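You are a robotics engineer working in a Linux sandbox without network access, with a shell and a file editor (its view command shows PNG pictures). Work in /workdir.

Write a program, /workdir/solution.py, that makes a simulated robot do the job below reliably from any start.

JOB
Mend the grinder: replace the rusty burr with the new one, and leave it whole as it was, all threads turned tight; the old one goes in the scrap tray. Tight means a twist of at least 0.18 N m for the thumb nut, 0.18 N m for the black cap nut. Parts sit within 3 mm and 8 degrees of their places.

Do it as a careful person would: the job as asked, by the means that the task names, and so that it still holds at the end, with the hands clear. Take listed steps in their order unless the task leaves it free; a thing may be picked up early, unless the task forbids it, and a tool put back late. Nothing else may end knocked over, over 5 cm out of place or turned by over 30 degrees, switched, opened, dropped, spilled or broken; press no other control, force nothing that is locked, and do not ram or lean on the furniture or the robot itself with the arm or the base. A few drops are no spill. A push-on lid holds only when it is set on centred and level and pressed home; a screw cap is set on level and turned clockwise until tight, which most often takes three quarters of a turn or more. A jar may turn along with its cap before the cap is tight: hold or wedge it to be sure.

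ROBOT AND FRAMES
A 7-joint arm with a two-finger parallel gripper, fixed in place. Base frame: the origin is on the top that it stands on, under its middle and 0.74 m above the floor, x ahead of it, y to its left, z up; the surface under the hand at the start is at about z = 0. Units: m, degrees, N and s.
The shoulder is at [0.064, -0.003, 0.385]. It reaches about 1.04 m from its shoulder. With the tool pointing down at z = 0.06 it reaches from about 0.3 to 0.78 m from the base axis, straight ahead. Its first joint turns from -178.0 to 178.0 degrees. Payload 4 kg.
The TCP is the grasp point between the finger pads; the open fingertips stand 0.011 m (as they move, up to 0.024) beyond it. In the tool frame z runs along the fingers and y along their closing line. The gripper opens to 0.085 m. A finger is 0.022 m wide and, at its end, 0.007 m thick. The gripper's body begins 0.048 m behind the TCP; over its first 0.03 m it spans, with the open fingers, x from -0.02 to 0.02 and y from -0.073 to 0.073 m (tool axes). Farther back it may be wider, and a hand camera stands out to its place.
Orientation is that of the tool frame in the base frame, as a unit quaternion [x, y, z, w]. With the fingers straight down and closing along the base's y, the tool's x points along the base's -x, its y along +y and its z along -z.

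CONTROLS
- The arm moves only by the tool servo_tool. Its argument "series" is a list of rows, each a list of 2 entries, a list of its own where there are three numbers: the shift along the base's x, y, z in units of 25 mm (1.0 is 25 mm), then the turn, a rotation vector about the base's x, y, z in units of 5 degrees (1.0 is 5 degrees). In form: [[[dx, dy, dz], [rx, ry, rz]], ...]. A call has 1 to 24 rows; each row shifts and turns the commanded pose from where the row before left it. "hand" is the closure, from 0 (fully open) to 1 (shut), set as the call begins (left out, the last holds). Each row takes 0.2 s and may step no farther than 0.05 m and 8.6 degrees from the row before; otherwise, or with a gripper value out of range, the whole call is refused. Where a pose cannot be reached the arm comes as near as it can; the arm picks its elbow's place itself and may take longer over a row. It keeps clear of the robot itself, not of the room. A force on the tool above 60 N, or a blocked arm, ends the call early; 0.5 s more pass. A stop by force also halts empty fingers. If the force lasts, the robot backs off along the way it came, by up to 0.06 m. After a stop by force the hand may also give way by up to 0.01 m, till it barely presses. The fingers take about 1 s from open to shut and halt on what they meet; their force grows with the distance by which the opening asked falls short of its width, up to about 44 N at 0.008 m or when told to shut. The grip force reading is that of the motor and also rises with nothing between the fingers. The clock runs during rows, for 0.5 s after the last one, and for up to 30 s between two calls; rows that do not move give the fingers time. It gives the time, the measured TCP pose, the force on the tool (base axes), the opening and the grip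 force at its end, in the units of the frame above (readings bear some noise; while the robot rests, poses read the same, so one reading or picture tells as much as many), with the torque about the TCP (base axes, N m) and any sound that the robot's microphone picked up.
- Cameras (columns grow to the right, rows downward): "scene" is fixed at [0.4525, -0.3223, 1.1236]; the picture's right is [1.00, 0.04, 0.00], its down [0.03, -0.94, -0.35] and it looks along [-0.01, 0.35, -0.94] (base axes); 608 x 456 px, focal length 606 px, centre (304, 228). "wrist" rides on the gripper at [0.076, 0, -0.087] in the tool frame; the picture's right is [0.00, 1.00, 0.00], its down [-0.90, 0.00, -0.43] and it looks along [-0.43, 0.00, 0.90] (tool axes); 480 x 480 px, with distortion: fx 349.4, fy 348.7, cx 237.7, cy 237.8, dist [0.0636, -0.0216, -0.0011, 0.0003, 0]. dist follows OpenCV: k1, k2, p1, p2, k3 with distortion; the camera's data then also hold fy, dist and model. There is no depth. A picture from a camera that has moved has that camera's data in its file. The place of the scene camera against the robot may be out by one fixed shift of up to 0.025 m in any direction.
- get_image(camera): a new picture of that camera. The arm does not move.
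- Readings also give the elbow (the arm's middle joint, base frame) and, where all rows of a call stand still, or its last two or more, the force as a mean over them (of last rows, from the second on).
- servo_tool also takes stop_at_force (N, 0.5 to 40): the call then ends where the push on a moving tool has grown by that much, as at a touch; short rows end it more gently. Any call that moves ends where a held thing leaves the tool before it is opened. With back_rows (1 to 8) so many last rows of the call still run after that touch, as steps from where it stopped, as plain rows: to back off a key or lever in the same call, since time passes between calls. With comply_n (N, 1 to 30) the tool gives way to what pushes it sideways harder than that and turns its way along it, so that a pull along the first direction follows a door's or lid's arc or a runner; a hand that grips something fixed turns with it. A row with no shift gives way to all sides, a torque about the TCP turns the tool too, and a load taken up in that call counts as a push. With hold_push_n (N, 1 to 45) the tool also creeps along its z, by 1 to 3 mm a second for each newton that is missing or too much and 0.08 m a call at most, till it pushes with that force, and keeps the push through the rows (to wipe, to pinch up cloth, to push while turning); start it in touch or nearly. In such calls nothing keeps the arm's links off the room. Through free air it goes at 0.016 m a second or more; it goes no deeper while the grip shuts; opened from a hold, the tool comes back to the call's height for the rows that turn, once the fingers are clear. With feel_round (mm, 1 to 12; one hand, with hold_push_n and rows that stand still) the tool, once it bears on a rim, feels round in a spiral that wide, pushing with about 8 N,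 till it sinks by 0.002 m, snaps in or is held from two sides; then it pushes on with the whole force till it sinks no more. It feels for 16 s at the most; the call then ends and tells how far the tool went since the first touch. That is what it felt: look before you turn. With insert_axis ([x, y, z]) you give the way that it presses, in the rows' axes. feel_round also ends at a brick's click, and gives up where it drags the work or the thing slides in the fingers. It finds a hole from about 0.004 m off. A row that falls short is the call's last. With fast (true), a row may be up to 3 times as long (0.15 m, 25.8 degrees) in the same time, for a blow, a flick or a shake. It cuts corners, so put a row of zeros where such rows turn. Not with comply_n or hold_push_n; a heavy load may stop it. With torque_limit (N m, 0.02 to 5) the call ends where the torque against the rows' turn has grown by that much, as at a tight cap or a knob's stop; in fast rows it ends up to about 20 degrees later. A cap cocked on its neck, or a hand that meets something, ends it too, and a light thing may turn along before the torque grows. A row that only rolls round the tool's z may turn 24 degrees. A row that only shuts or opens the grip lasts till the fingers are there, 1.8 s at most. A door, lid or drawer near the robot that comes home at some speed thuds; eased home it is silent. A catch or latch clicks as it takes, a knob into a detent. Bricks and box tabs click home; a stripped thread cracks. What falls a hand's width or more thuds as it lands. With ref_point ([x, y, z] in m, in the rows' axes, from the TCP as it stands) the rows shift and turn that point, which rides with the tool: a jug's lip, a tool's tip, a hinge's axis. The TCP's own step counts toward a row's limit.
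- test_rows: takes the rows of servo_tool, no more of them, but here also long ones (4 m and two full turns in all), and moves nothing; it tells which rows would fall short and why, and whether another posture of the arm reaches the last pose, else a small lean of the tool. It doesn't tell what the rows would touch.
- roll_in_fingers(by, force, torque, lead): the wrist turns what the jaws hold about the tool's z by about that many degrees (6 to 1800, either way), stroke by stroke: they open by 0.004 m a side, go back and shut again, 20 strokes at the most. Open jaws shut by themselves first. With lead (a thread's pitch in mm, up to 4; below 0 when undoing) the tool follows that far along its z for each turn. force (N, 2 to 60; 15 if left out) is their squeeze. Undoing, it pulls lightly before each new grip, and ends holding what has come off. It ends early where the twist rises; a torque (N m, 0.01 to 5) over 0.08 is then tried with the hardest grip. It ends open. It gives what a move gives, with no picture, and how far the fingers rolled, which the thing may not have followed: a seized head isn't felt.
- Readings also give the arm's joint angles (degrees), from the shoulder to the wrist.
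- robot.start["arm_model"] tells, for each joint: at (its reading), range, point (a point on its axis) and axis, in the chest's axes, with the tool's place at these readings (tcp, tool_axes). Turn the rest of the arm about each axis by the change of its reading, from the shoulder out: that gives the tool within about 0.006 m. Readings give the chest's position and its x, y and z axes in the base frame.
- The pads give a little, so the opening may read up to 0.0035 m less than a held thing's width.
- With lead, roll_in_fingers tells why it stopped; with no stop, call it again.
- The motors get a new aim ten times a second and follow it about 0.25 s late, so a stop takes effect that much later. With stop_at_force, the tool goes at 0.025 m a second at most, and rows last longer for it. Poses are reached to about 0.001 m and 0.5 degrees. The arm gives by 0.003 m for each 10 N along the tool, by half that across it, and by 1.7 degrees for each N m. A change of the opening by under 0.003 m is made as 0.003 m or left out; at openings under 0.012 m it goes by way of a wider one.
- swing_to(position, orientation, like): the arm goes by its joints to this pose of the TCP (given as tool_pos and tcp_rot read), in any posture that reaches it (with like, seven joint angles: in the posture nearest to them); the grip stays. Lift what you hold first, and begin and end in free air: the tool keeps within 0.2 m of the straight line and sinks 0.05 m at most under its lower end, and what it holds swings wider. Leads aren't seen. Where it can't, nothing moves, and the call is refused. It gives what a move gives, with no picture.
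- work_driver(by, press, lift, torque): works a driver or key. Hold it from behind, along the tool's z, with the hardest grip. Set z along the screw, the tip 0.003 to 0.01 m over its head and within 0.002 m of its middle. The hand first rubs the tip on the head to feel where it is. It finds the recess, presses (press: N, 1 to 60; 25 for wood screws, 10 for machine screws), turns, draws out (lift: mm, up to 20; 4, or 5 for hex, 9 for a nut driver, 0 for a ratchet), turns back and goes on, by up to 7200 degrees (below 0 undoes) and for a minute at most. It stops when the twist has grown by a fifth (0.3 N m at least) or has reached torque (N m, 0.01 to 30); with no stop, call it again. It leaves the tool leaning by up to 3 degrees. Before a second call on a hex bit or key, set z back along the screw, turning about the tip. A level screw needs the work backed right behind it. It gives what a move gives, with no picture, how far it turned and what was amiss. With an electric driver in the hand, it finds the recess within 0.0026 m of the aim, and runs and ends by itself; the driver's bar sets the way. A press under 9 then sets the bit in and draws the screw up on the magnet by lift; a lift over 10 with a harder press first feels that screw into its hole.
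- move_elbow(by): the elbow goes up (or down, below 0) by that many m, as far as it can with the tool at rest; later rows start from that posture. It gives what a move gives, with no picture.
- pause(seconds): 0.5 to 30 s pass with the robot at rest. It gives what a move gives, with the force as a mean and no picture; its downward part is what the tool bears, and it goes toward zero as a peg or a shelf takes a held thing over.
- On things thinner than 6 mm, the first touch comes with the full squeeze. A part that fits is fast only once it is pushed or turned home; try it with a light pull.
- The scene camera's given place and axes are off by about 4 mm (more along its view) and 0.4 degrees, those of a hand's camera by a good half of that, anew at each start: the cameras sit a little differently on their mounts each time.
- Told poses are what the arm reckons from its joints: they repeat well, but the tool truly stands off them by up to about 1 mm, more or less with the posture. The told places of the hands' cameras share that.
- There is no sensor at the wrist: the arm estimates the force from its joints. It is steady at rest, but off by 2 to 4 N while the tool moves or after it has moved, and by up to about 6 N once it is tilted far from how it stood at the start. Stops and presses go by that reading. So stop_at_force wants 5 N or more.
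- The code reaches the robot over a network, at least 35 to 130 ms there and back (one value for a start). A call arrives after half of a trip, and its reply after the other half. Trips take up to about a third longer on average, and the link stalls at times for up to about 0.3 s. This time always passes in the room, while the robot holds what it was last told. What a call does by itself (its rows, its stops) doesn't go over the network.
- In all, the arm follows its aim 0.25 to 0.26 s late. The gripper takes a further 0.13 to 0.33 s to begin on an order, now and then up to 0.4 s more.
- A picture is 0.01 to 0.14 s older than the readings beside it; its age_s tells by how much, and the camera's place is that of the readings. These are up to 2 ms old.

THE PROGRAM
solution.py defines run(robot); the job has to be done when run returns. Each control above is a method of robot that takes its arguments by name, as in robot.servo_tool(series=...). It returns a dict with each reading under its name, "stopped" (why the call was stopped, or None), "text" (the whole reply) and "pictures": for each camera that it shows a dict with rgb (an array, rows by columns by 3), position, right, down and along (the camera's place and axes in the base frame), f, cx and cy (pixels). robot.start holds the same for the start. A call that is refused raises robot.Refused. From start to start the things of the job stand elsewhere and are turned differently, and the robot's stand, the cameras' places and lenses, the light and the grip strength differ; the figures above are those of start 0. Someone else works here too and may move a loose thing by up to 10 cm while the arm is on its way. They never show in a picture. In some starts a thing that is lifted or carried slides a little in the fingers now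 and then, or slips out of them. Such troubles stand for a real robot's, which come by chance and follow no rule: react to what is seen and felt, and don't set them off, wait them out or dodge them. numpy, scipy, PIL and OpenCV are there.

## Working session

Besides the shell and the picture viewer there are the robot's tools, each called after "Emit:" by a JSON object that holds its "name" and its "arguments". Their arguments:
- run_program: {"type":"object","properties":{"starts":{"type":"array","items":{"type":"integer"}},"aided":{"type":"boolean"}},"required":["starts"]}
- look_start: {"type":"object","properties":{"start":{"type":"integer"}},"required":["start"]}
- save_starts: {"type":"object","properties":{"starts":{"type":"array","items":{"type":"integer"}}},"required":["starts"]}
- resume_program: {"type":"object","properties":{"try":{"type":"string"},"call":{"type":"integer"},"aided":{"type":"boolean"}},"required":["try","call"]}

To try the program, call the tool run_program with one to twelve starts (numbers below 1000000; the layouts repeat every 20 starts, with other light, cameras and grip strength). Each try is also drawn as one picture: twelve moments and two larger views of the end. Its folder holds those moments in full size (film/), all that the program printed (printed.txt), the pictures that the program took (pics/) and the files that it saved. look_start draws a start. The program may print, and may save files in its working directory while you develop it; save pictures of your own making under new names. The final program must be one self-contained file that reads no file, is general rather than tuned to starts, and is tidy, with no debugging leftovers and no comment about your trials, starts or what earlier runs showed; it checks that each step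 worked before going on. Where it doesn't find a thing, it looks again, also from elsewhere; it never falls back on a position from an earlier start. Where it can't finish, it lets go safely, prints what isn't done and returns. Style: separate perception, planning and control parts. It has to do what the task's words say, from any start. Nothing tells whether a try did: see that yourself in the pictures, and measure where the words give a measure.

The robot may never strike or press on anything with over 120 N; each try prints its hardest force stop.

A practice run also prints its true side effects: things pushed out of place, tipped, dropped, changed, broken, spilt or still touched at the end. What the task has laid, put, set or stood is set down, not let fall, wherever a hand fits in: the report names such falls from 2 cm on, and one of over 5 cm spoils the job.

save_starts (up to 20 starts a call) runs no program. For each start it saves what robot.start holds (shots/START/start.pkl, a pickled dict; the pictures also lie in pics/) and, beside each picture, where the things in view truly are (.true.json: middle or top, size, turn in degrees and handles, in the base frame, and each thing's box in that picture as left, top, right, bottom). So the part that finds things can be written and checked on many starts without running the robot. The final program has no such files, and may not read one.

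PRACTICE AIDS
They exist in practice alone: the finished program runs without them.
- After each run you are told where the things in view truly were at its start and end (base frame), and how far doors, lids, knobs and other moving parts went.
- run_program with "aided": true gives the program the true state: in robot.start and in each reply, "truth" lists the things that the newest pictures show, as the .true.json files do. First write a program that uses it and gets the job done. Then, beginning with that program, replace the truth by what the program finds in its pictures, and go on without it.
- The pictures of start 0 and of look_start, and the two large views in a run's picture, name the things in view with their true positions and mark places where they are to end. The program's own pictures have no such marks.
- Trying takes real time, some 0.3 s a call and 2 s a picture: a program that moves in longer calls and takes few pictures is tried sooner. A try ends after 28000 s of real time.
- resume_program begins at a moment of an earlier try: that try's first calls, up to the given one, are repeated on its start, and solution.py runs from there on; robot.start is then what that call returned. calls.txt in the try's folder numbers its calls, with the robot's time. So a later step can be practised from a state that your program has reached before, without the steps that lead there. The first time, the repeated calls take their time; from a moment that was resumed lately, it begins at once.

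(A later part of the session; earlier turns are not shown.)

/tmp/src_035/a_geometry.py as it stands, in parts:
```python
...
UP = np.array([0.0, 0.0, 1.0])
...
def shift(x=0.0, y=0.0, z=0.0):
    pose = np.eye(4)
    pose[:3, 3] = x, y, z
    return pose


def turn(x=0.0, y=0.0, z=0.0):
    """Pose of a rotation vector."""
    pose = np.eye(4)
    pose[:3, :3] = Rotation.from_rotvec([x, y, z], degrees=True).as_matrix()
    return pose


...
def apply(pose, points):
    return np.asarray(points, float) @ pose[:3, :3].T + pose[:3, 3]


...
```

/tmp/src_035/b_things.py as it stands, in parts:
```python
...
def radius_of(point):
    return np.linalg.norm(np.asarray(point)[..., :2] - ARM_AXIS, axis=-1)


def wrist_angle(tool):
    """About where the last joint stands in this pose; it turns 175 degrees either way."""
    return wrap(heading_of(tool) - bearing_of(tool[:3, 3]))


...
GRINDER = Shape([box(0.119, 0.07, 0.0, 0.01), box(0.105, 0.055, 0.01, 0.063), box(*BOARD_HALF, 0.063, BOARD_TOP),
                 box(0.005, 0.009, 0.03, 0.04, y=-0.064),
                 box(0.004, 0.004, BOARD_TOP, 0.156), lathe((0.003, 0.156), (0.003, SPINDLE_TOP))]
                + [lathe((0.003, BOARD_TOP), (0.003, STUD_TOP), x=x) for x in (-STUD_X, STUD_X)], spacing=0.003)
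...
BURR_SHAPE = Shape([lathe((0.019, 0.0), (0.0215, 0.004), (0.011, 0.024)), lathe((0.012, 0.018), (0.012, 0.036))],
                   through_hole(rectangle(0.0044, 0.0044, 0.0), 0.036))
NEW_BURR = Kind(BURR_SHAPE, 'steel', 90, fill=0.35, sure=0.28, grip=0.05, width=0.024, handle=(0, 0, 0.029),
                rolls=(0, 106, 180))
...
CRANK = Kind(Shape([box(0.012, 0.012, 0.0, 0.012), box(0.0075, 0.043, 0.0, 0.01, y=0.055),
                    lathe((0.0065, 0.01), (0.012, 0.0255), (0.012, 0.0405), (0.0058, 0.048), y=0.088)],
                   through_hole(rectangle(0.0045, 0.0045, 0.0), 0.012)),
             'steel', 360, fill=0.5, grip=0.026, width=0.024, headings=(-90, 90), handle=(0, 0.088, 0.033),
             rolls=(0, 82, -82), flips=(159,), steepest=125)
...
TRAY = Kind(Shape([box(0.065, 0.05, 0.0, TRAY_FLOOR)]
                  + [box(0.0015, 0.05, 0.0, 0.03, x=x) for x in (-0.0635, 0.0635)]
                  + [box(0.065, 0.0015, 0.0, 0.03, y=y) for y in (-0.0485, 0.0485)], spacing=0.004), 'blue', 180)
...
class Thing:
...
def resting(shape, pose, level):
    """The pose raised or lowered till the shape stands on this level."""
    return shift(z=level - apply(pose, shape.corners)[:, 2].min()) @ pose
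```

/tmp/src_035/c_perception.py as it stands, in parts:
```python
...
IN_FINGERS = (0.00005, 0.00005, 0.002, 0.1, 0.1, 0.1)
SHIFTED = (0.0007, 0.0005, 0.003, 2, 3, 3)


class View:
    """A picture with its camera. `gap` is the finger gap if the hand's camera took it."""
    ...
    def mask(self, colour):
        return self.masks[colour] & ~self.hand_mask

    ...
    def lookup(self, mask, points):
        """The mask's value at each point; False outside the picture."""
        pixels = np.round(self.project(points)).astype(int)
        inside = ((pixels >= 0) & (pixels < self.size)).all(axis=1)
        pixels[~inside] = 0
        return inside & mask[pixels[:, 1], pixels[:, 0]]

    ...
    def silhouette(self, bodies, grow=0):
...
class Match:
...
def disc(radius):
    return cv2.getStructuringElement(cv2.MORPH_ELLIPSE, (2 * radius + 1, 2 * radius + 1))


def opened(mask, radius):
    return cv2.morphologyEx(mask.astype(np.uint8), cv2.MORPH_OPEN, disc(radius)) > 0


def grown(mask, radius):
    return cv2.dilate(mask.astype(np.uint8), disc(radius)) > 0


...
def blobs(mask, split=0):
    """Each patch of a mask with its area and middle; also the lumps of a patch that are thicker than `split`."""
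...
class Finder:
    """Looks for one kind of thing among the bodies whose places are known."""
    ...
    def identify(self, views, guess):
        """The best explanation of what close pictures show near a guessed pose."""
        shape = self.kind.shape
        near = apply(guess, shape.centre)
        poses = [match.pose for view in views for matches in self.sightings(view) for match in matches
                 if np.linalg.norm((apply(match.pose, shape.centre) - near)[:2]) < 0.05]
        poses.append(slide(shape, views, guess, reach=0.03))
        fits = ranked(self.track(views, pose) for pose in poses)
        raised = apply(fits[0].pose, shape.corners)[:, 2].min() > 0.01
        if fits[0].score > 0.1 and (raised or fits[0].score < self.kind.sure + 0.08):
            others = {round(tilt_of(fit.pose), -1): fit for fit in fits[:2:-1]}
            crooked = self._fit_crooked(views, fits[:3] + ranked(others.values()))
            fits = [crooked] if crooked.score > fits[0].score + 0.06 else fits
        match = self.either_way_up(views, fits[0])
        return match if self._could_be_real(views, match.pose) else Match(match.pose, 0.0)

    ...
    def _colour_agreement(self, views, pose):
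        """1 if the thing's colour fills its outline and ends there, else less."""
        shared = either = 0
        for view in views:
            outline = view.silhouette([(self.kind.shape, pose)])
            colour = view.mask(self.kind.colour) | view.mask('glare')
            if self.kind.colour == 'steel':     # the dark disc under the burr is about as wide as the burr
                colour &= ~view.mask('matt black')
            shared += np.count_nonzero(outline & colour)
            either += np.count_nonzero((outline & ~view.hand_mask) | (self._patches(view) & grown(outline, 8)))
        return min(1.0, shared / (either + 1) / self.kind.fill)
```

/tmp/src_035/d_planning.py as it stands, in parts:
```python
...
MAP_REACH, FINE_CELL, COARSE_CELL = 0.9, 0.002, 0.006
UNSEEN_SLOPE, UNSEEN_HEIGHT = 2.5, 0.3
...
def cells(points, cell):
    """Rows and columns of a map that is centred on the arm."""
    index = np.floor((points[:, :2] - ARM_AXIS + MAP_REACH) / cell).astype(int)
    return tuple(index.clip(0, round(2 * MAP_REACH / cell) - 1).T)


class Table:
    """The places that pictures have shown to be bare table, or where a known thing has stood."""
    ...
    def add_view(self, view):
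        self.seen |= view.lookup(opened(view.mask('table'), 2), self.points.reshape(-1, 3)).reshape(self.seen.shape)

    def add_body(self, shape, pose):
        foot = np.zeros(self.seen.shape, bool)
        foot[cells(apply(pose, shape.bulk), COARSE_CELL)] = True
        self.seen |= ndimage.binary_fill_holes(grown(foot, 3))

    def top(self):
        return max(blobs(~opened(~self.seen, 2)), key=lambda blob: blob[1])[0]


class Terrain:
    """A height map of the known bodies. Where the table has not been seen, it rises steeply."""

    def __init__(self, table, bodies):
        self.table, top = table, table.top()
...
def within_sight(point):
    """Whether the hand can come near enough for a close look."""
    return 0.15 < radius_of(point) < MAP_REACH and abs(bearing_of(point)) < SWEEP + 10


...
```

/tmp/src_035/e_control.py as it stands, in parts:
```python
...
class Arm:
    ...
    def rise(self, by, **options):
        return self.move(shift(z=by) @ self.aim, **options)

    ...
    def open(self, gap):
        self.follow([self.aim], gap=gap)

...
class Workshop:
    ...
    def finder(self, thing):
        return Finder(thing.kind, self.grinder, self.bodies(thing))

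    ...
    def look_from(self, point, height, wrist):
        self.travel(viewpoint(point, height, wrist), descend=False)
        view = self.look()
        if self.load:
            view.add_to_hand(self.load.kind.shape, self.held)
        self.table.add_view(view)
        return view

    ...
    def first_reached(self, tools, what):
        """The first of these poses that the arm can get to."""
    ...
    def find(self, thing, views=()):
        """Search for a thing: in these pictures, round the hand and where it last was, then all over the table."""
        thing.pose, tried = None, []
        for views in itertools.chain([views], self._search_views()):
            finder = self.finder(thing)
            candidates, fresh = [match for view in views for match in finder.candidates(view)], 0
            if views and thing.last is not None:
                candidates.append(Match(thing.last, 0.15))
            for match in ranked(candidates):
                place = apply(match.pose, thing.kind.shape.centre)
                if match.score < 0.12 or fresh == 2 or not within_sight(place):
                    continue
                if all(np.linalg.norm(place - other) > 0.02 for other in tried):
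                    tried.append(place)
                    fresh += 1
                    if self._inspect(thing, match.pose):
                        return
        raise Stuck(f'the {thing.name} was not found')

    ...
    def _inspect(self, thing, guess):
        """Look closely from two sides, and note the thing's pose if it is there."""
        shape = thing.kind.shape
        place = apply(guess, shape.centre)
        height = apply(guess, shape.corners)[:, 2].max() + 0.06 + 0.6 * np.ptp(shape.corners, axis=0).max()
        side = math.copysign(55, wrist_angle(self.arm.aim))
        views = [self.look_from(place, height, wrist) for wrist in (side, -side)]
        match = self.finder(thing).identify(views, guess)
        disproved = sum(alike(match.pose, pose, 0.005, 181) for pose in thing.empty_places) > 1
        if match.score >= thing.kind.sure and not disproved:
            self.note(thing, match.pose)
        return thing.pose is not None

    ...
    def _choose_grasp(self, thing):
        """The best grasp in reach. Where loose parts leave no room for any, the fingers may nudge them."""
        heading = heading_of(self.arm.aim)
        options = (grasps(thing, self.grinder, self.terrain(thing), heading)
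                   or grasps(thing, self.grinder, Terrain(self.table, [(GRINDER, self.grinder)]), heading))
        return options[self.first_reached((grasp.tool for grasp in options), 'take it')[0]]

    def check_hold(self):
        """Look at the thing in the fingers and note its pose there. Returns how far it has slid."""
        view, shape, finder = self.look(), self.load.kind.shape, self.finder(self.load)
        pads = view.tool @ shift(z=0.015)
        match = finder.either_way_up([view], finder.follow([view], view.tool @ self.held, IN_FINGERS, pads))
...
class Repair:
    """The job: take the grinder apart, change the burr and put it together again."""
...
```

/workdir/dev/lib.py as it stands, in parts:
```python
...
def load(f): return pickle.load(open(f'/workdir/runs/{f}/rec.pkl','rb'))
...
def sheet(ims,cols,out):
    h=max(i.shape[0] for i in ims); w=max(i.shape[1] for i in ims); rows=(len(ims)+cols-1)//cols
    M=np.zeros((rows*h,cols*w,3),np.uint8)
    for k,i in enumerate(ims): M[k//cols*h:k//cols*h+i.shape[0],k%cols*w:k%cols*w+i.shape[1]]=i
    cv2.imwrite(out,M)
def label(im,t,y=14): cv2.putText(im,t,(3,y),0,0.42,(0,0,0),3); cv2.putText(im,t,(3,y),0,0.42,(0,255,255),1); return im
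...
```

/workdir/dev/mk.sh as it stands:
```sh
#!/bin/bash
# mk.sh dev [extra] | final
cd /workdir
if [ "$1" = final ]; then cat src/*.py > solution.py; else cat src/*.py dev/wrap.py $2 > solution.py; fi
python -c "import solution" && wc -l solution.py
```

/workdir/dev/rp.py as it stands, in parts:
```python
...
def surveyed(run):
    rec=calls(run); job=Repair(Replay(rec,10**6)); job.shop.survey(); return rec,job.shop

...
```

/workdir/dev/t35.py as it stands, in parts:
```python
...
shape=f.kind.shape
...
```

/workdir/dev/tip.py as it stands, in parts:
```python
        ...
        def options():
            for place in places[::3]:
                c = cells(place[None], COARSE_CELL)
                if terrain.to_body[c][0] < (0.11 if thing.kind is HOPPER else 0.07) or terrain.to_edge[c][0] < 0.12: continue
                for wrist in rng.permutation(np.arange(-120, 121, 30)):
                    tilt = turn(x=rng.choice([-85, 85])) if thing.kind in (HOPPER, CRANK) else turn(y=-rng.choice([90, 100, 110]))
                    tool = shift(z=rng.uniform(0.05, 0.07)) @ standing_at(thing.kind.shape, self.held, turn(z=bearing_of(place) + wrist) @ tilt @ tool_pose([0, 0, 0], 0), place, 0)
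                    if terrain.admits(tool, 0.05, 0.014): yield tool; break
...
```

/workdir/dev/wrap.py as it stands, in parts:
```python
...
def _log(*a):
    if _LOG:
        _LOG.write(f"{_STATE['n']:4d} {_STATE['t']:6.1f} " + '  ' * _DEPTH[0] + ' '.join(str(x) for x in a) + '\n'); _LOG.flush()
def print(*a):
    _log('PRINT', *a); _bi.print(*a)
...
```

View /workdir/v/b.png

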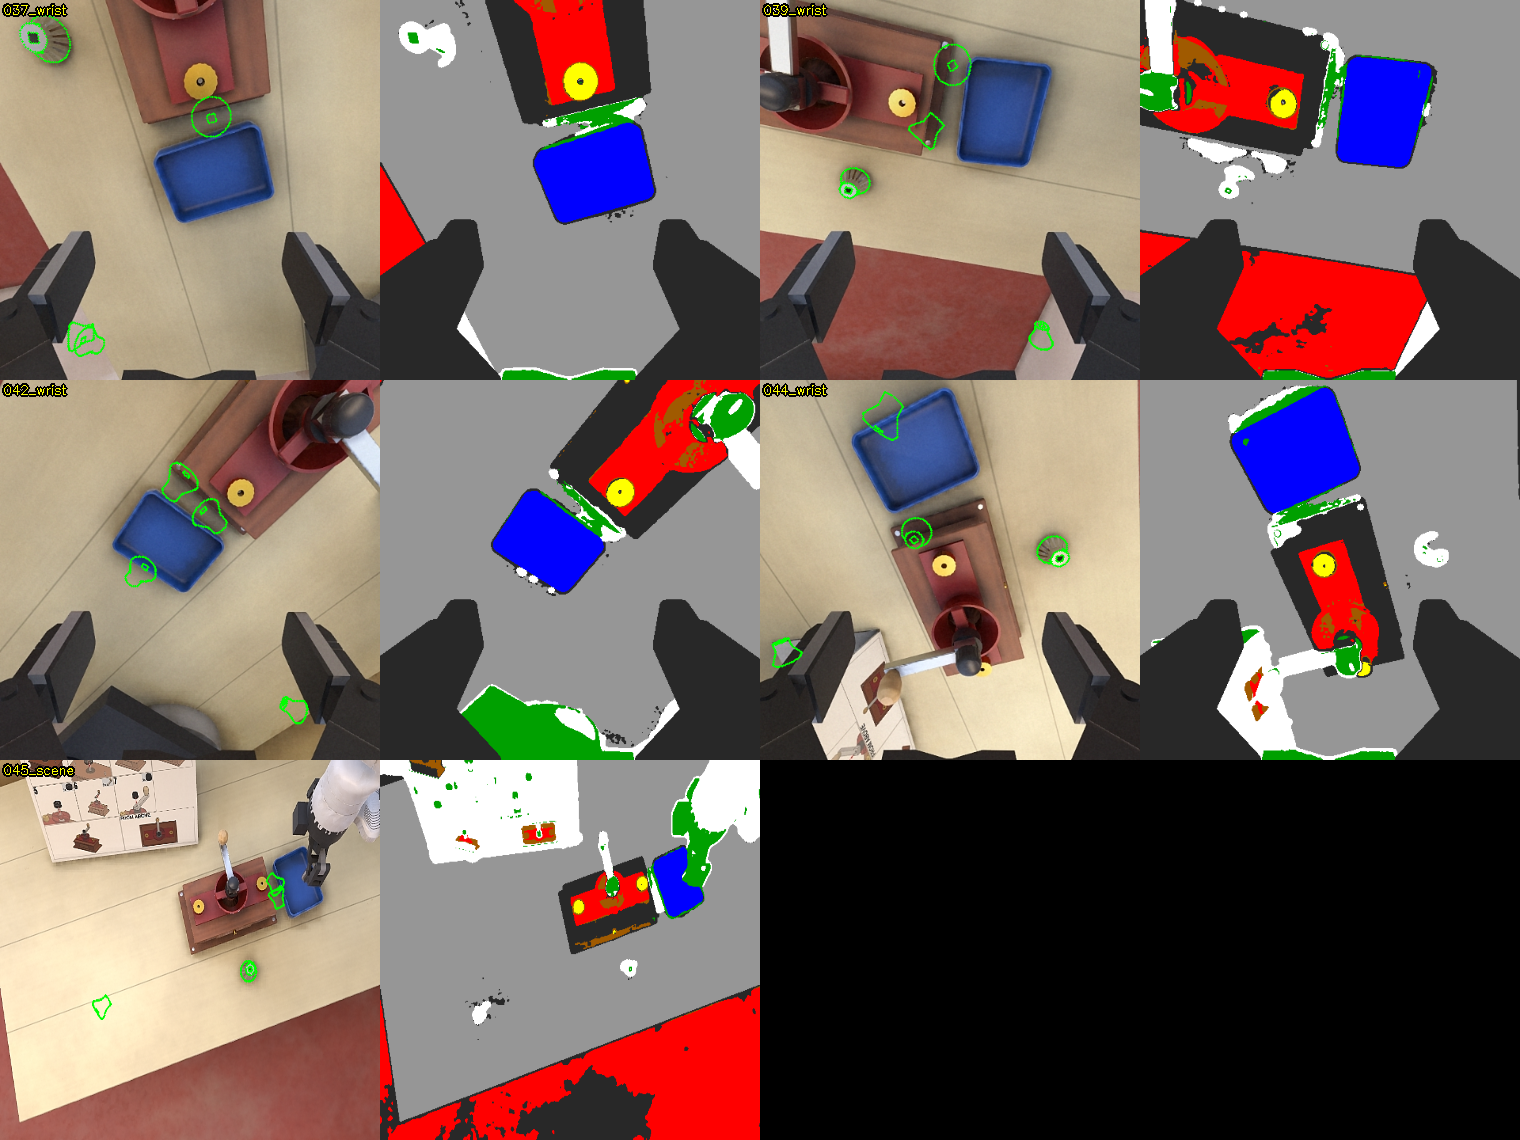

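```bash
cd /workdir; cat > dev/t38.py <<'EOF'
exec(open('/workdir/dev/rp.py').read())
import os
LV=np.arange(0.04,0.29,0.04)
views=[]
oa=Table.add_view
def av(self,v): views.append(v); oa(self,v)
Table.add_view=av
out={}
runs=[r.split('/')[-1] for a in sys.argv[1:] for r in sorted(glob.glob(f'/workdir/runs/{a}*'))]
for run in runs:
    lay=int(run.split('start')[1])%20
    if lay in out: continue
    views.clear()
    try: rec,shop=surveyed(run)
    except BaseException as e: continue
    L=[t for r in rec[:30] if isinstance(r[2],dict) for t in (r[2].get('truth') or []) if t['name']=='leaflet']
    for v in views: v.light=v.slopes=v.chroma=v.level=None; v.hand=[]
    out[lay]=dict(run=run,views=list(views),table=shop.table,leaf=L[0] if L else None,grinder=shop.grinder,burr=shop.new_burr.pose,tray=shop.tray.pose)
    print(run,len(views),L[:1],flush=True)
pickle.dump(out,open('/tmp/surveys.pkl','wb'))
EOF
time python dev/t38.py 036 031 032 017 014 015 016 025 2>&1 | cut -c1-220
```

```text
036_start151 10 [{'name': 'leaflet', 'centre': [0.779, 0.0, 0.133], 'size': [0.42, 0.193, 0.265], 'yaw': 170.0, 'tilt': 0, 'foot_top_z': [0.0, 0.265]}]
031_start40 10 [{'name': 'leaflet', 'centre': [0.151, 0.381, 0.133], 'size': [0.42, 0.193, 0.265], 'yaw': -10.0, 'tilt': 0, 'foot_top_z': [0.0, 0.265]}]
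031_start42 10 [{'name': 'leaflet', 'centre': [0.753, 0.037, 0.133], 'size': [0.42, 0.193, 0.265], 'yaw': -172.0, 'tilt': 0, 'foot_top_z': [0.0, 0.265]}]
031_start43 10 [{'name': 'leaflet', 'centre': [0.677, 0.103, 0.133], 'size': [0.42, 0.193, 0.265], 'yaw': 176.0, 'tilt': 0, 'foot_top_z': [0.0, 0.265]}]
031_start44 10 [{'name': 'leaflet', 'centre': [0.289, 0.404, 0.133], 'size': [0.42, 0.193, 0.265], 'yaw': 3.0, 'tilt': 0, 'foot_top_z': [0.0, 0.265]}]
031_start45 10 [{'name': 'leaflet', 'centre': [0.341, -0.244, 0.133], 'size': [0.42, 0.193, 0.265], 'yaw': -88.0, 'tilt': 0, 'foot_top_z': [0.0, 0.265]}]
031_start46 10 [{'name': 'leaflet', 'centre': [0.341, 0.325, 0.133], 'size': [0.42, 0.193, 0.265], 'yaw': 5.0, 'tilt': 0, 'foot_top_z': [0.0, 0.265]}]
031_start47 10 [{'name': 'leaflet', 'centre': [0.611, 0.049, 0.133], 'size': [0.42, 0.193, 0.265], 'yaw': 175.0, 'tilt': 0, 'foot_top_z': [0.0, 0.265]}]
031_start49 10 [{'name': 'leaflet', 'centre': [0.786, 0.06, 0.133], 'size': [0.42, 0.193, 0.265], 'yaw': -168.0, 'tilt': 0, 'foot_top_z': [0.0, 0.265]}]
031_start55 10 [{'name': 'leaflet', 'centre': [-0.012, -0.739, 0.133], 'size': [0.42, 0.193, 0.265], 'yaw': 82.0, 'tilt': 0, 'foot_top_z': [0.0, 0.265]}]
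031_start57 10 [{'name': 'leaflet', 'centre': [0.293, 0.285, 0.133], 'size': [0.42, 0.193, 0.265], 'yaw': -11.0, 'tilt': 0, 'foot_top_z': [0.0, 0.265]}]
032_start41 10 [{'name': 'leaflet', 'centre': [0.764, 0.016, 0.133], 'size': [0.42, 0.193, 0.265], 'yaw': 174.0, 'tilt': 0, 'foot_top_z': [0.0, 0.265]}]
032_start48 10 [{'name': 'leaflet', 'centre': [0.426, -0.403, 0.133], 'size': [0.42, 0.193, 0.265], 'yaw': 134.0, 'tilt': 0, 'foot_top_z': [0.0, 0.265]}]
032_start50 10 [{'name': 'leaflet', 'centre': [0.224, 0.39, 0.133], 'size': [0.42, 0.193, 0.265], 'yaw': -3.0, 'tilt': 0, 'foot_top_z': [0.0, 0.265]}]
017_start13 10 [{'name': 'leaflet', 'centre': [0.128, -0.436, 0.133], 'size': [0.42, 0.193, 0.265], 'yaw': 103.0, 'tilt': 0, 'foot_top_z': [0.0, 0.265]}]
017_start16 10 [{'name': 'leaflet', 'centre': [0.841, 0.142, 0.133], 'size': [0.42, 0.193, 0.265], 'yaw': 179.0, 'tilt': 0, 'foot_top_z': [0.0, 0.265]}]
014_start12 10 [{'name': 'leaflet', 'centre': [0.611, 0.018, 0.133], 'size': [0.42, 0.193, 0.265], 'yaw': 179.0, 'tilt': 0, 'foot_top_z': [0.0, 0.265]}]
014_start14 10 [{'name': 'leaflet', 'centre': [0.29, 0.29, 0.133], 'size': [0.42, 0.193, 0.265], 'yaw': -8.0, 'tilt': 0, 'foot_top_z': [0.0, 0.265]}]
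014_start18 10 [{'name': 'leaflet', 'centre': [0.833, 0.104, 0.133], 'size': [0.42, 0.193, 0.265], 'yaw': 167.0, 'tilt': 0, 'foot_top_z': [0.0, 0.265]}]
014_start19 10 [{'name': 'leaflet', 'centre': [0.647, -0.013, 0.133], 'size': [0.42, 0.193, 0.265], 'yaw': -180.0, 'tilt': 0, 'foot_top_z': [0.0, 0.265]}]
real	2m20.184s
user	2m51.644s
sys	0m2.318s
```

```bash
cd /workdir; cat > dev/t39.py <<'EOF'
exec(open('/workdir/dev/rp.py').read())
D=pickle.load(open('/tmp/surveys.pkl','rb'))
LV=np.arange(0.04,0.29,0.04)
ims=[]
for lay in sorted(D):
    d=D[lay]; T=d['table']; top=T.top(); pts=T.points.reshape(-1,3)
    t=time.time()
    grey=np.zeros((len(LV),)+top.shape,bool); clear=grey.copy()
    for v in d['views']:
        bare=opened(v.mask('table'),2); paper=opened(v.mask('steel'),6)
        for k,z in enumerate(LV):
            P=pts+z*UP
            clear[k]|=v.lookup(bare|opened(v.mask('red'),12),P).reshape(top.shape); grey[k]|=v.lookup(paper,P).reshape(top.shape)
    dt=time.time()-t
    slope=np.minimum(ndimage.distance_transform_edt(~top)*COARSE_CELL*UNSEEN_SLOPE,UNSEEN_HEIGHT)
    carved=((grey&~clear)*(LV+0.02)[:,None,None]).max(axis=0)*~top
    new=np.maximum(slope,carved)
    L=d['leaf']; P=shift(*L['centre'][:2])@turn(z=L['yaw'])
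    s,u=np.meshgrid(np.linspace(-.21,.21,60),np.linspace(0,1,40)); board=apply(P,np.column_stack([s.ravel(),-0.0965+0.135*u.ravel(),0.265*u.ravel()]))
    board=board[radius_of(board)<0.88]
    poke=[(board[:,2]-cv2.dilate(h.astype(np.float32),disc(2))[cells(board,COARSE_CELL)]).max() for h in (slope,new)]
    print(lay,np.round(poke,3),round(dt,1))
    im=np.dstack([slope,new,new])/0.3*200+top[...,None]*np.array([0,70,0]); im=im.astype(np.uint8)
    im[cells(apply(P,np.vstack([np.column_stack([np.linspace(-.21,.21,80),np.full(80,y),np.zeros(80)]) for y in (-0.0965,0.04,0.0965)])),COARSE_CELL)]=(0,0,255)
    for k,sh in (('grinder',GRINDER),('burr',BURR_SHAPE),('tray',TRAY.shape)): im[cells(apply(d[k],sh.points),COARSE_CELL)]=(255,80,0)
    ims.append(label(cv2.resize(im[110:],(450,285),interpolation=cv2.INTER_NEAREST),str(lay)))
sheet(ims,4,'v/b.png')
EOF
python dev/t39.py
```

```text
0 [ 0.23 -0.04] 1.8
1 [0.23 0.09] 1.4
2 [0.19 0.09] 1.8
3 [0.23 0.17] 1.7
4 [0.18 0.09] 1.7
5 [0.23 0.01] 1.4
6 [0.21 0.12] 1.7
7 [0.22 0.08] 1.4
8 [0.19 0.  ] 1.4
9 [0.2 0. ] 1.6
10 [0.22 0.02] 1.3
11 [0.22 0.12] 1.4
12 [0.22 0.09] 1.4
13 [0.23 0.12] 1.4
14 [ 0.22 -0.04] 1.4
15 [ 0.22 -0.04] 1.3
16 [ 0.22 -0.01] 1.3
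17 [ 0.23 -0.04] 1.3
18 [ 0.22 -0.04] 1.4
19 [0.22 0.09] 1.4
```

View /workdir/v/b.png

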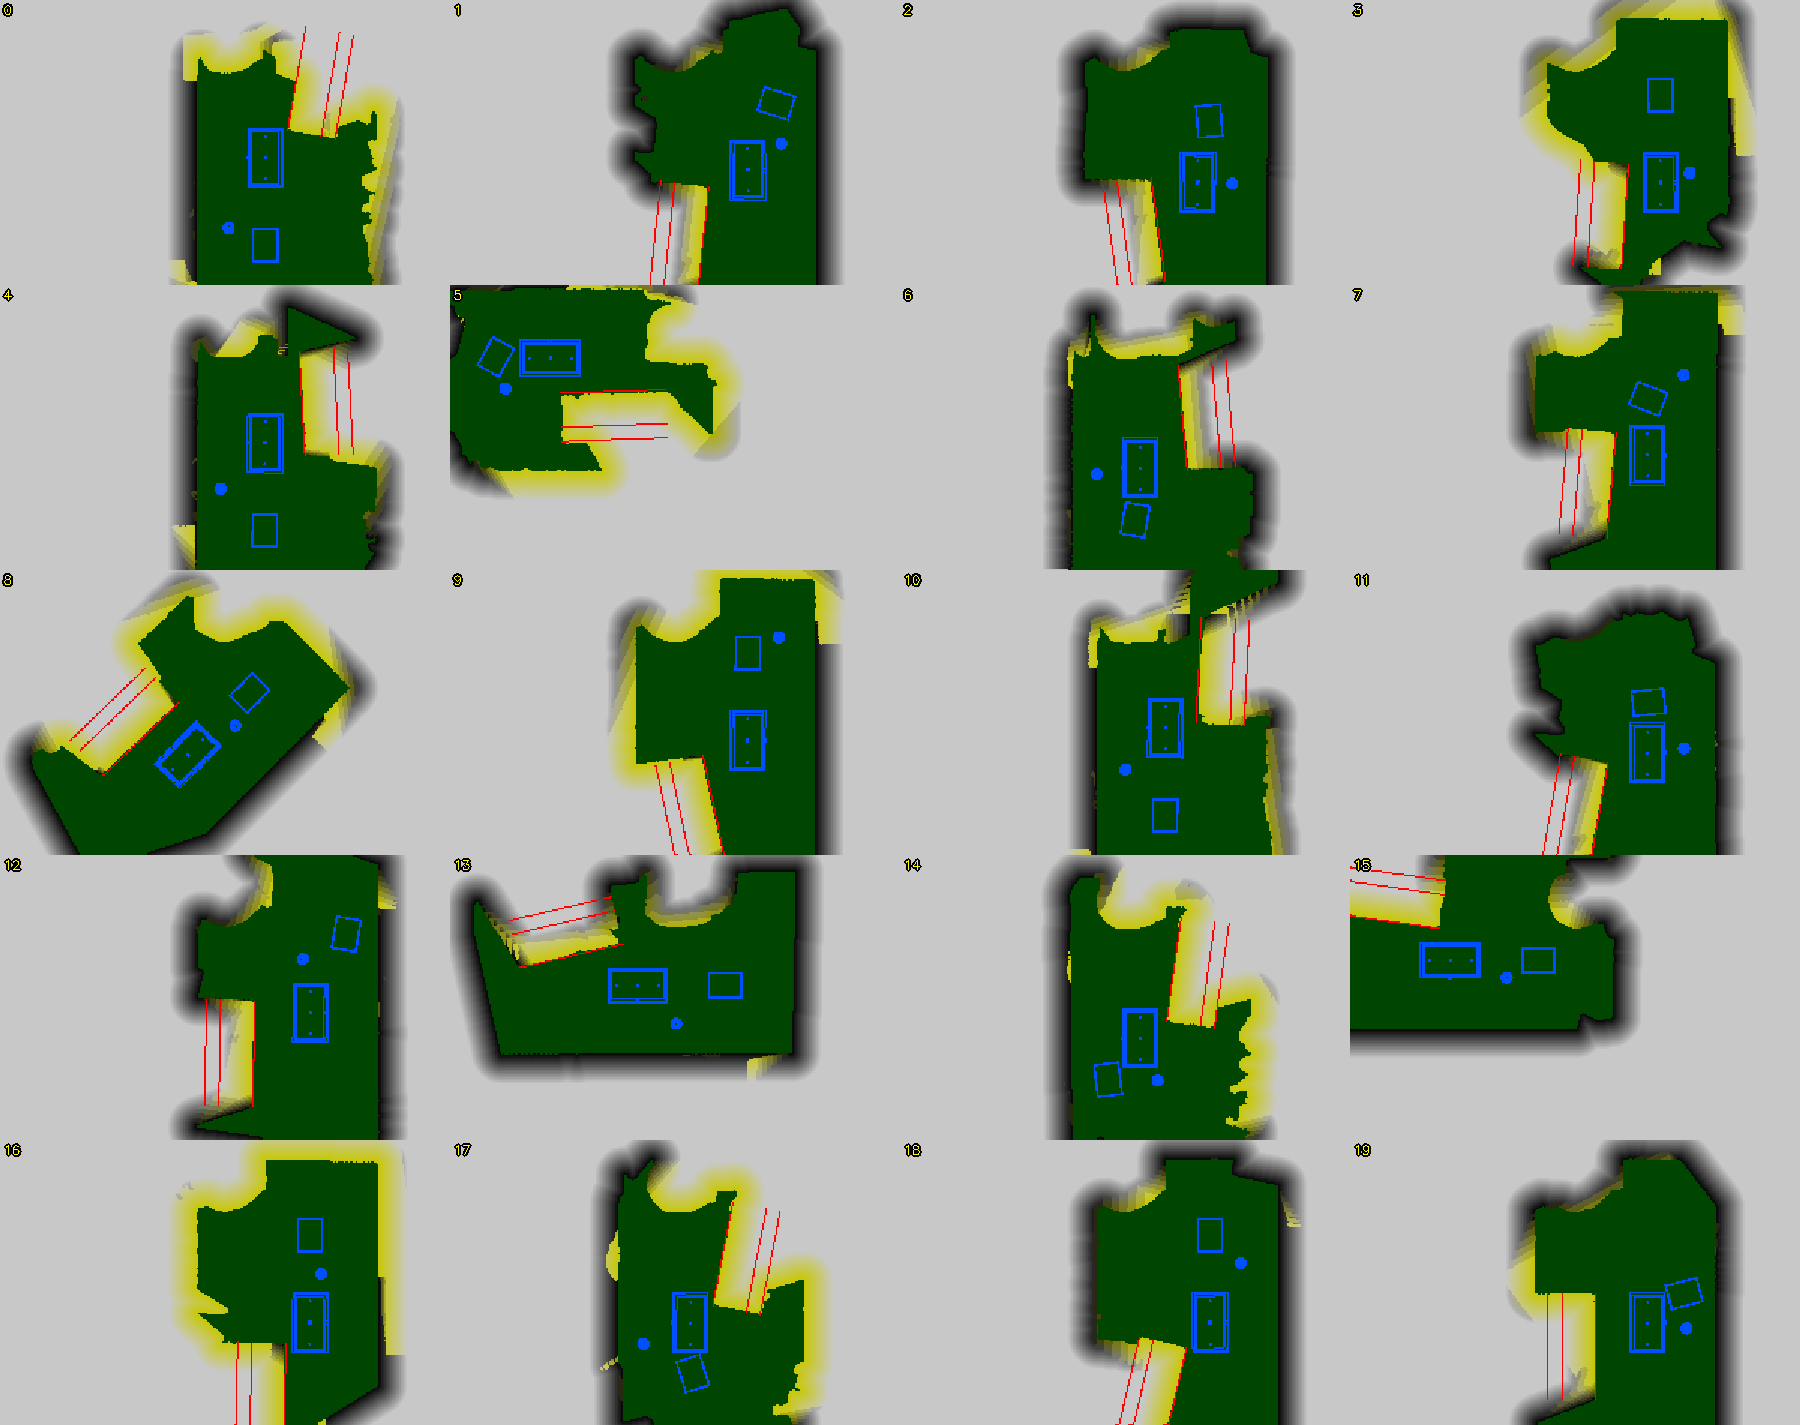

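```bash
cd /workdir; python - <<'EOF'
import re
def sub(f,a,b):
    s=open(f).read(); assert s.count(a)==1,(f,a,s.count(a)); open(f,'w').write(s.replace(a,b))
sub('src/c_perception.py',"""            if self.kind.colour == 'steel':     # the dark disc under the burr is about as wide as the burr
                colour &= ~view.mask('matt black')
""","""            if self.kind.colour == 'steel':     # the grinder's dark disc is about as wide as the burr
                colour &= ~(view.mask('matt black') & view.silhouette([(GRINDER, self.grinder)]))
""")
sub('src/c_perception.py',"fits[0].score < self.kind.sure + 0.08)","fits[0].score < self.kind.sure + DOUBT)")
sub('src/c_perception.py',"""SHIFTED = (0.0007, 0.0005, 0.003, 2, 3, 3)
""","""SHIFTED = (0.0007, 0.0005, 0.003, 2, 3, 3)

DOUBT = 0.08        # a score this close to the one that is believed does not settle the matter
""")
sub('src/d_planning.py',"""        return max(blobs(~opened(~self.seen, 2)), key=lambda blob: blob[1])[0]
""","""        return max(blobs(~opened(~self.seen, 2)), key=lambda blob: blob[1])[0]

    def bears(self, shape, place):
        \"\"\"Whether a thing could stand there: on the top, or in a gap of it that the thing itself would hide.\"\"\"
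        reach = round((np.abs(shape.corners - shape.centre).max() + 0.02) / COARSE_CELL)
        return not grown(~grown(self.top(), reach), reach + 1)[cells(place[None], COARSE_CELL)][0]
""")
sub('src/e_control.py',"""                place = apply(match.pose, thing.kind.shape.centre)
                if match.score < 0.12 or fresh == 2 or not within_sight(place):
                    continue
""","""                place = apply(match.pose, shape.centre)
                if match.score < 0.12 or fresh == 2 or not (within_sight(place) and self.table.bears(shape, place)):
                    continue
""")
sub('src/e_control.py',"thing.pose, tried = None, []\n","thing.pose, shape, tried = None, thing.kind.shape, []\n")
sub('src/e_control.py','''"""Look closely from two sides, and note the thing's pose if it is there."""''','''"""Look closely from two sides, in doubt from four, and note the thing's pose if it is there."""''')
sub('src/e_control.py',"""        side = math.copysign(55, wrist_angle(self.arm.aim))
        views = [self.look_from(place, height, wrist) for wrist in (side, -side)]
        match = self.finder(thing).identify(views, guess)
""","""        views = []
        for angle in (55, 135):
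            side = math.copysign(angle, wrist_angle(self.arm.aim))
            views += [self.look_from(place, height, wrist) for wrist in (side, -side)]
            match = self.finder(thing).identify(views, guess)
            if abs(match.score - thing.kind.sure) > DOUBT:
                break
""")
sub('src/e_control.py',"""        return options[self.first_reached((grasp.tool for grasp in options), 'take it')[0]]
""","""        try:
            return options[self.first_reached((grasp.tool for grasp in options), 'take it')[0]]
        except Trouble:
            thing.pose = None
            raise
""")
EOF
python dev/t35.py | tail -7
cat > dev/t40.py <<'EOF'
exec(open('/workdir/dev/rp.py').read())
D=pickle.load(open('/tmp/surveys.pkl','rb'))
# with the things' own footprints left out of the map: is each true place accepted, and how much of the leaflet is
for lay in sorted(D):
    d=D[lay]; T=Table(); T.add_body(GRINDER,d['grinder'])
    for v in d['views'][:6]: T.add_view(v)
    L=d['leaf']; P=shift(*L['centre'][:2])@turn(z=L['yaw'])
    edge=apply(P,[[s*.21,y,0] for s in (-1,1) for y in (-0.03,0,0.03,0.06)])
    t=time.time()
    print(lay,T.bears(BURR_SHAPE,d['burr'][:3,3]),T.bears(TRAY.shape,d['tray'][:3,3]),round(time.time()-t,3),[int(T.bears(BURR_SHAPE,p)) for p in edge],[int(T.bears(CRANK.shape,p)) for p in edge], D[11]['table'].bears(BURR_SHAPE,np.array([.5698,-.0352,0])) if lay==11 else '')
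EOF
python dev/t40.py
```

```text
true 0.43 [532.49 435.16  18.  ] tilt 0.0 yaw 75.1 low 0.0 col 1.0
ident 0.444 [532.53 435.16  17.99] tilt 0.0 yaw -13.4 low -0.0 col 1.0
1.6198606491088867 True
ident 0.444 [532.53 435.16  17.99] tilt 0.0 yaw -13.4 low -0.0 col 1.0
1.6986591815948486 True
ident 0.444 [532.53 435.16  17.99] tilt 0.0 yaw -13.4 low -0.0 col 1.0
1.7090563774108887 True
0 True True 0.006 [0, 0, 0, 0, 0, 0, 0, 0] [0, 0, 0, 0, 0, 0, 0, 1] 
1 True True 0.006 [0, 0, 0, 0, 0, 0, 0, 0] [0, 0, 0, 0, 0, 0, 0, 0] 
2 True True 0.006 [0, 0, 0, 0, 0, 0, 0, 0] [0, 0, 0, 0, 0, 0, 0, 0] 
3 True True 0.006 [0, 0, 0, 0, 0, 0, 0, 0] [0, 0, 0, 0, 0, 0, 0, 0] 
4 True True 0.006 [0, 0, 0, 0, 0, 0, 0, 0] [0, 0, 0, 0, 0, 0, 0, 0] 
5 True True 0.006 [0, 0, 0, 0, 0, 0, 0, 0] [0, 0, 0, 0, 0, 0, 0, 1] 
6 True True 0.006 [0, 0, 0, 0, 0, 0, 0, 0] [0, 0, 0, 0, 0, 0, 0, 0] 
7 True True 0.006 [0, 0, 0, 0, 0, 0, 0, 0] [0, 0, 0, 0, 0, 0, 0, 0] 
8 True True 0.006 [0, 0, 0, 0, 0, 0, 0, 0] [0, 0, 0, 0, 0, 0, 0, 0] 
9 True True 0.006 [0, 0, 0, 0, 0, 0, 0, 0] [0, 0, 0, 0, 0, 0, 0, 0] 
10 True True 0.006 [0, 0, 0, 0, 0, 0, 0, 0] [0, 0, 0, 0, 0, 0, 0, 0] 
11 True True 0.006 [0, 0, 0, 0, 0, 0, 0, 0] [0, 0, 0, 0, 0, 0, 0, 0] False
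12 True True 0.006 [0, 0, 0, 0, 0, 0, 0, 0] [0, 0, 0, 0, 0, 0, 0, 0] 
13 True True 0.006 [0, 0, 0, 0, 1, 0, 0, 0] [0, 0, 0, 0, 1, 1, 0, 0] 
14 True True 0.006 [0, 0, 0, 0, 0, 0, 0, 1] [0, 0, 0, 0, 1, 0, 1, 1] 
15 True True 0.006 [0, 0, 0, 0, 0, 0, 0, 0] [0, 0, 0, 0, 0, 0, 0, 0] 
16 True True 0.006 [0, 0, 0, 0, 0, 0, 0, 0] [0, 0, 0, 0, 0, 0, 0, 0] 
17 True True 0.006 [0, 0, 0, 0, 0, 0, 0, 0] [0, 0, 0, 0, 0, 0, 0, 1] 
18 True True 0.006 [0, 0, 0, 0, 0, 0, 0, 0] [0, 0, 0, 0, 0, 0, 0, 0] 
19 True True 0.006 [0, 0, 0, 0, 0, 0, 0, 0] [0, 0, 0, 0, 0, 0, 0, 0] 
```

```bash
cd /workdir; cat > /tmp/extra.py <<'EOF'


def _real_run(robot):
    global DOUBT
    job = Repair(robot); job.steps = job.steps[:1]; job.run()
    shop = job.shop; burr = shop.new_burr; true = burr.pose
    ident = Finder.identify
    def forced(self, views, guess):
        m = ident(self, views, guess)
        return Match(m.pose, self.kind.sure) if len(views) == 2 else m
    Finder.identify = forced
    burr.pose = None; shop._inspect(burr, true); _log('TRUE accepted', burr.pose is not None)
    view = shop.look_from(shop.tray.pose[:3, 3], 0.3, 0)
    burr.pose = true
    gap = (apply(shop.grinder, [0.125, 0, 0]))
    for dy in (-0.025, 0.025):
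        ghost = Thing('ghost', NEW_BURR)
        shop._inspect(ghost, resting(BURR_SHAPE, shift(*apply(shop.grinder, [0.131, dy, 0])) @ turn(y=106), 0.0)); _log('FALSE accepted', ghost.pose is not None)
    shop.arm.rise(0.15)
EOF
dev/mk.sh dev /tmp/extra.py; (python dev/t23.py 10 017 031_start4 > /tmp/t23_new.txt 2>&1 &) ; sleep 1; echo started
```

```text
1890 solution.py
started
```

Emit:
{"name": "run_program", "arguments": {"starts": [151,46,57], "aided": true}}

```text
start 151: the program ran to its end; ended at 188 s after 53 calls; force stops 0; side effects: none; picture: runs/037_start151/film.png
truly, at the start (base frame, m): new burr middle [0.532, 0.436, 0.018], turned 75.0 degrees; grinder hopper middle [0.55, 0.29, 0.1], turned -180.0 degrees; black collar middle [0.55, 0.29, 0.137], turned 180.0 degrees; grinder crank middle [0.55, 0.246, 0.168], turned -90.0 degrees; thumb nut middle [0.635, 0.29, 0.087], turned -180.0 degrees; thumb nut middle [0.465, 0.29, 0.087], turned -180.0 degrees; black cap nut middle [0.55, 0.29, 0.167], turned -180.0 degrees; rusty burr middle [0.55, 0.29, 0.088], turned -180.0 degrees; bmill scrap top [0.348, 0.294, 0.004], turned -84.0 degrees; leaflet middle [0.779, 0.0, 0.133], turned 170.0 degrees
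truly, at the end (base frame, m): new burr middle [0.532, 0.436, 0.018], turned 75.0 degrees; grinder hopper middle [0.55, 0.29, 0.1], turned -180.0 degrees; black collar middle [0.55, 0.29, 0.137], turned 180.0 degrees; grinder crank middle [0.55, 0.246, 0.168], turned -90.0 degrees; thumb nut middle [0.635, 0.29, 0.087], turned -180.0 degrees; thumb nut middle [0.465, 0.29, 0.087], turned -180.0 degrees; black cap nut middle [0.55, 0.29, 0.167], turned -180.0 degrees; rusty burr middle [0.55, 0.29, 0.088], turned -180.0 degrees; bmill scrap top [0.348, 0.294, 0.004], turned -84.0 degrees; scrap tray middle [0.348, 0.294, 0.015], turned -84.0 degrees
Done: the burr is changed, the threads are tight and the old burr is in the tray.

start 46: the program ran to its end; ended at 167 s after 53 calls; force stops 0; side effects: none; picture: runs/037_start46/film.png
truly, at the start (base frame, m): new burr middle [0.576, -0.114, 0.018], turned 126.0 degrees; grinder hopper middle [0.55, 0.06, 0.1], turned 0.0 degrees; black collar middle [0.55, 0.06, 0.137], turned 0.0 degrees; grinder crank middle [0.55, 0.104, 0.168], turned 90.0 degrees; thumb nut middle [0.465, 0.06, 0.087], turned 0.0 degrees; thumb nut middle [0.635, 0.06, 0.087], turned 0.0 degrees; black cap nut middle [0.55, 0.06, 0.167], turned 0.0 degrees; rusty burr middle [0.55, 0.06, 0.088], turned 0.0 degrees; bmill scrap top [0.758, 0.039, 0.004], turned 170.0 degrees
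truly, at the end (base frame, m): new burr middle [0.576, -0.114, 0.018], turned 126.0 degrees; grinder hopper middle [0.55, 0.06, 0.1], turned 0.0 degrees; black collar middle [0.55, 0.06, 0.137], turned 0.0 degrees; grinder crank middle [0.55, 0.104, 0.168], turned 90.0 degrees; thumb nut middle [0.465, 0.06, 0.087], turned 0.0 degrees; thumb nut middle [0.635, 0.06, 0.087], turned 0.0 degrees; black cap nut middle [0.55, 0.06, 0.167], turned 0.0 degrees; rusty burr middle [0.55, 0.06, 0.088], turned 0.0 degrees; bmill scrap top [0.758, 0.039, 0.004], turned 170.0 degrees; scrap tray middle [0.758, 0.039, 0.015], turned 170.0 degrees
Done: the burr is changed, the threads are tight and the old burr is in the tray.

start 57: the program ran to its end; ended at 171 s after 53 calls; force stops 0; side effects: none; picture: runs/037_start57/film.png
truly, at the start (base frame, m): new burr middle [0.634, -0.127, 0.018], turned 138.0 degrees; grinder hopper middle [0.55, 0.06, 0.1], turned 0.0 degrees; black collar middle [0.55, 0.06, 0.137], turned 0.0 degrees; grinder crank middle [0.55, 0.104, 0.168], turned 90.0 degrees; thumb nut middle [0.465, 0.06, 0.087], turned 0.0 degrees; thumb nut middle [0.635, 0.06, 0.087], turned 0.0 degrees; black cap nut middle [0.55, 0.06, 0.167], turned 0.0 degrees; rusty burr middle [0.55, 0.06, 0.088], turned 0.0 degrees; bmill scrap top [0.754, 0.07, 0.004], turned -162.0 degrees
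truly, at the end (base frame, m): new burr middle [0.634, -0.127, 0.018], turned 138.0 degrees; grinder hopper middle [0.55, 0.06, 0.1], turned 0.0 degrees; black collar middle [0.55, 0.06, 0.137], turned 0.0 degrees; grinder crank middle [0.55, 0.104, 0.168], turned 90.0 degrees; thumb nut middle [0.465, 0.06, 0.087], turned 0.0 degrees; thumb nut middle [0.635, 0.06, 0.087], turned 0.0 degrees; black cap nut middle [0.55, 0.06, 0.167], turned 0.0 degrees; rusty burr middle [0.55, 0.06, 0.088], turned 0.0 degrees; bmill scrap top [0.754, 0.07, 0.004], turned -162.0 degrees; scrap tray middle [0.754, 0.07, 0.015], turned -162.0 degrees
Done: the burr is changed, the threads are tight and the old burr is in the tray.
```

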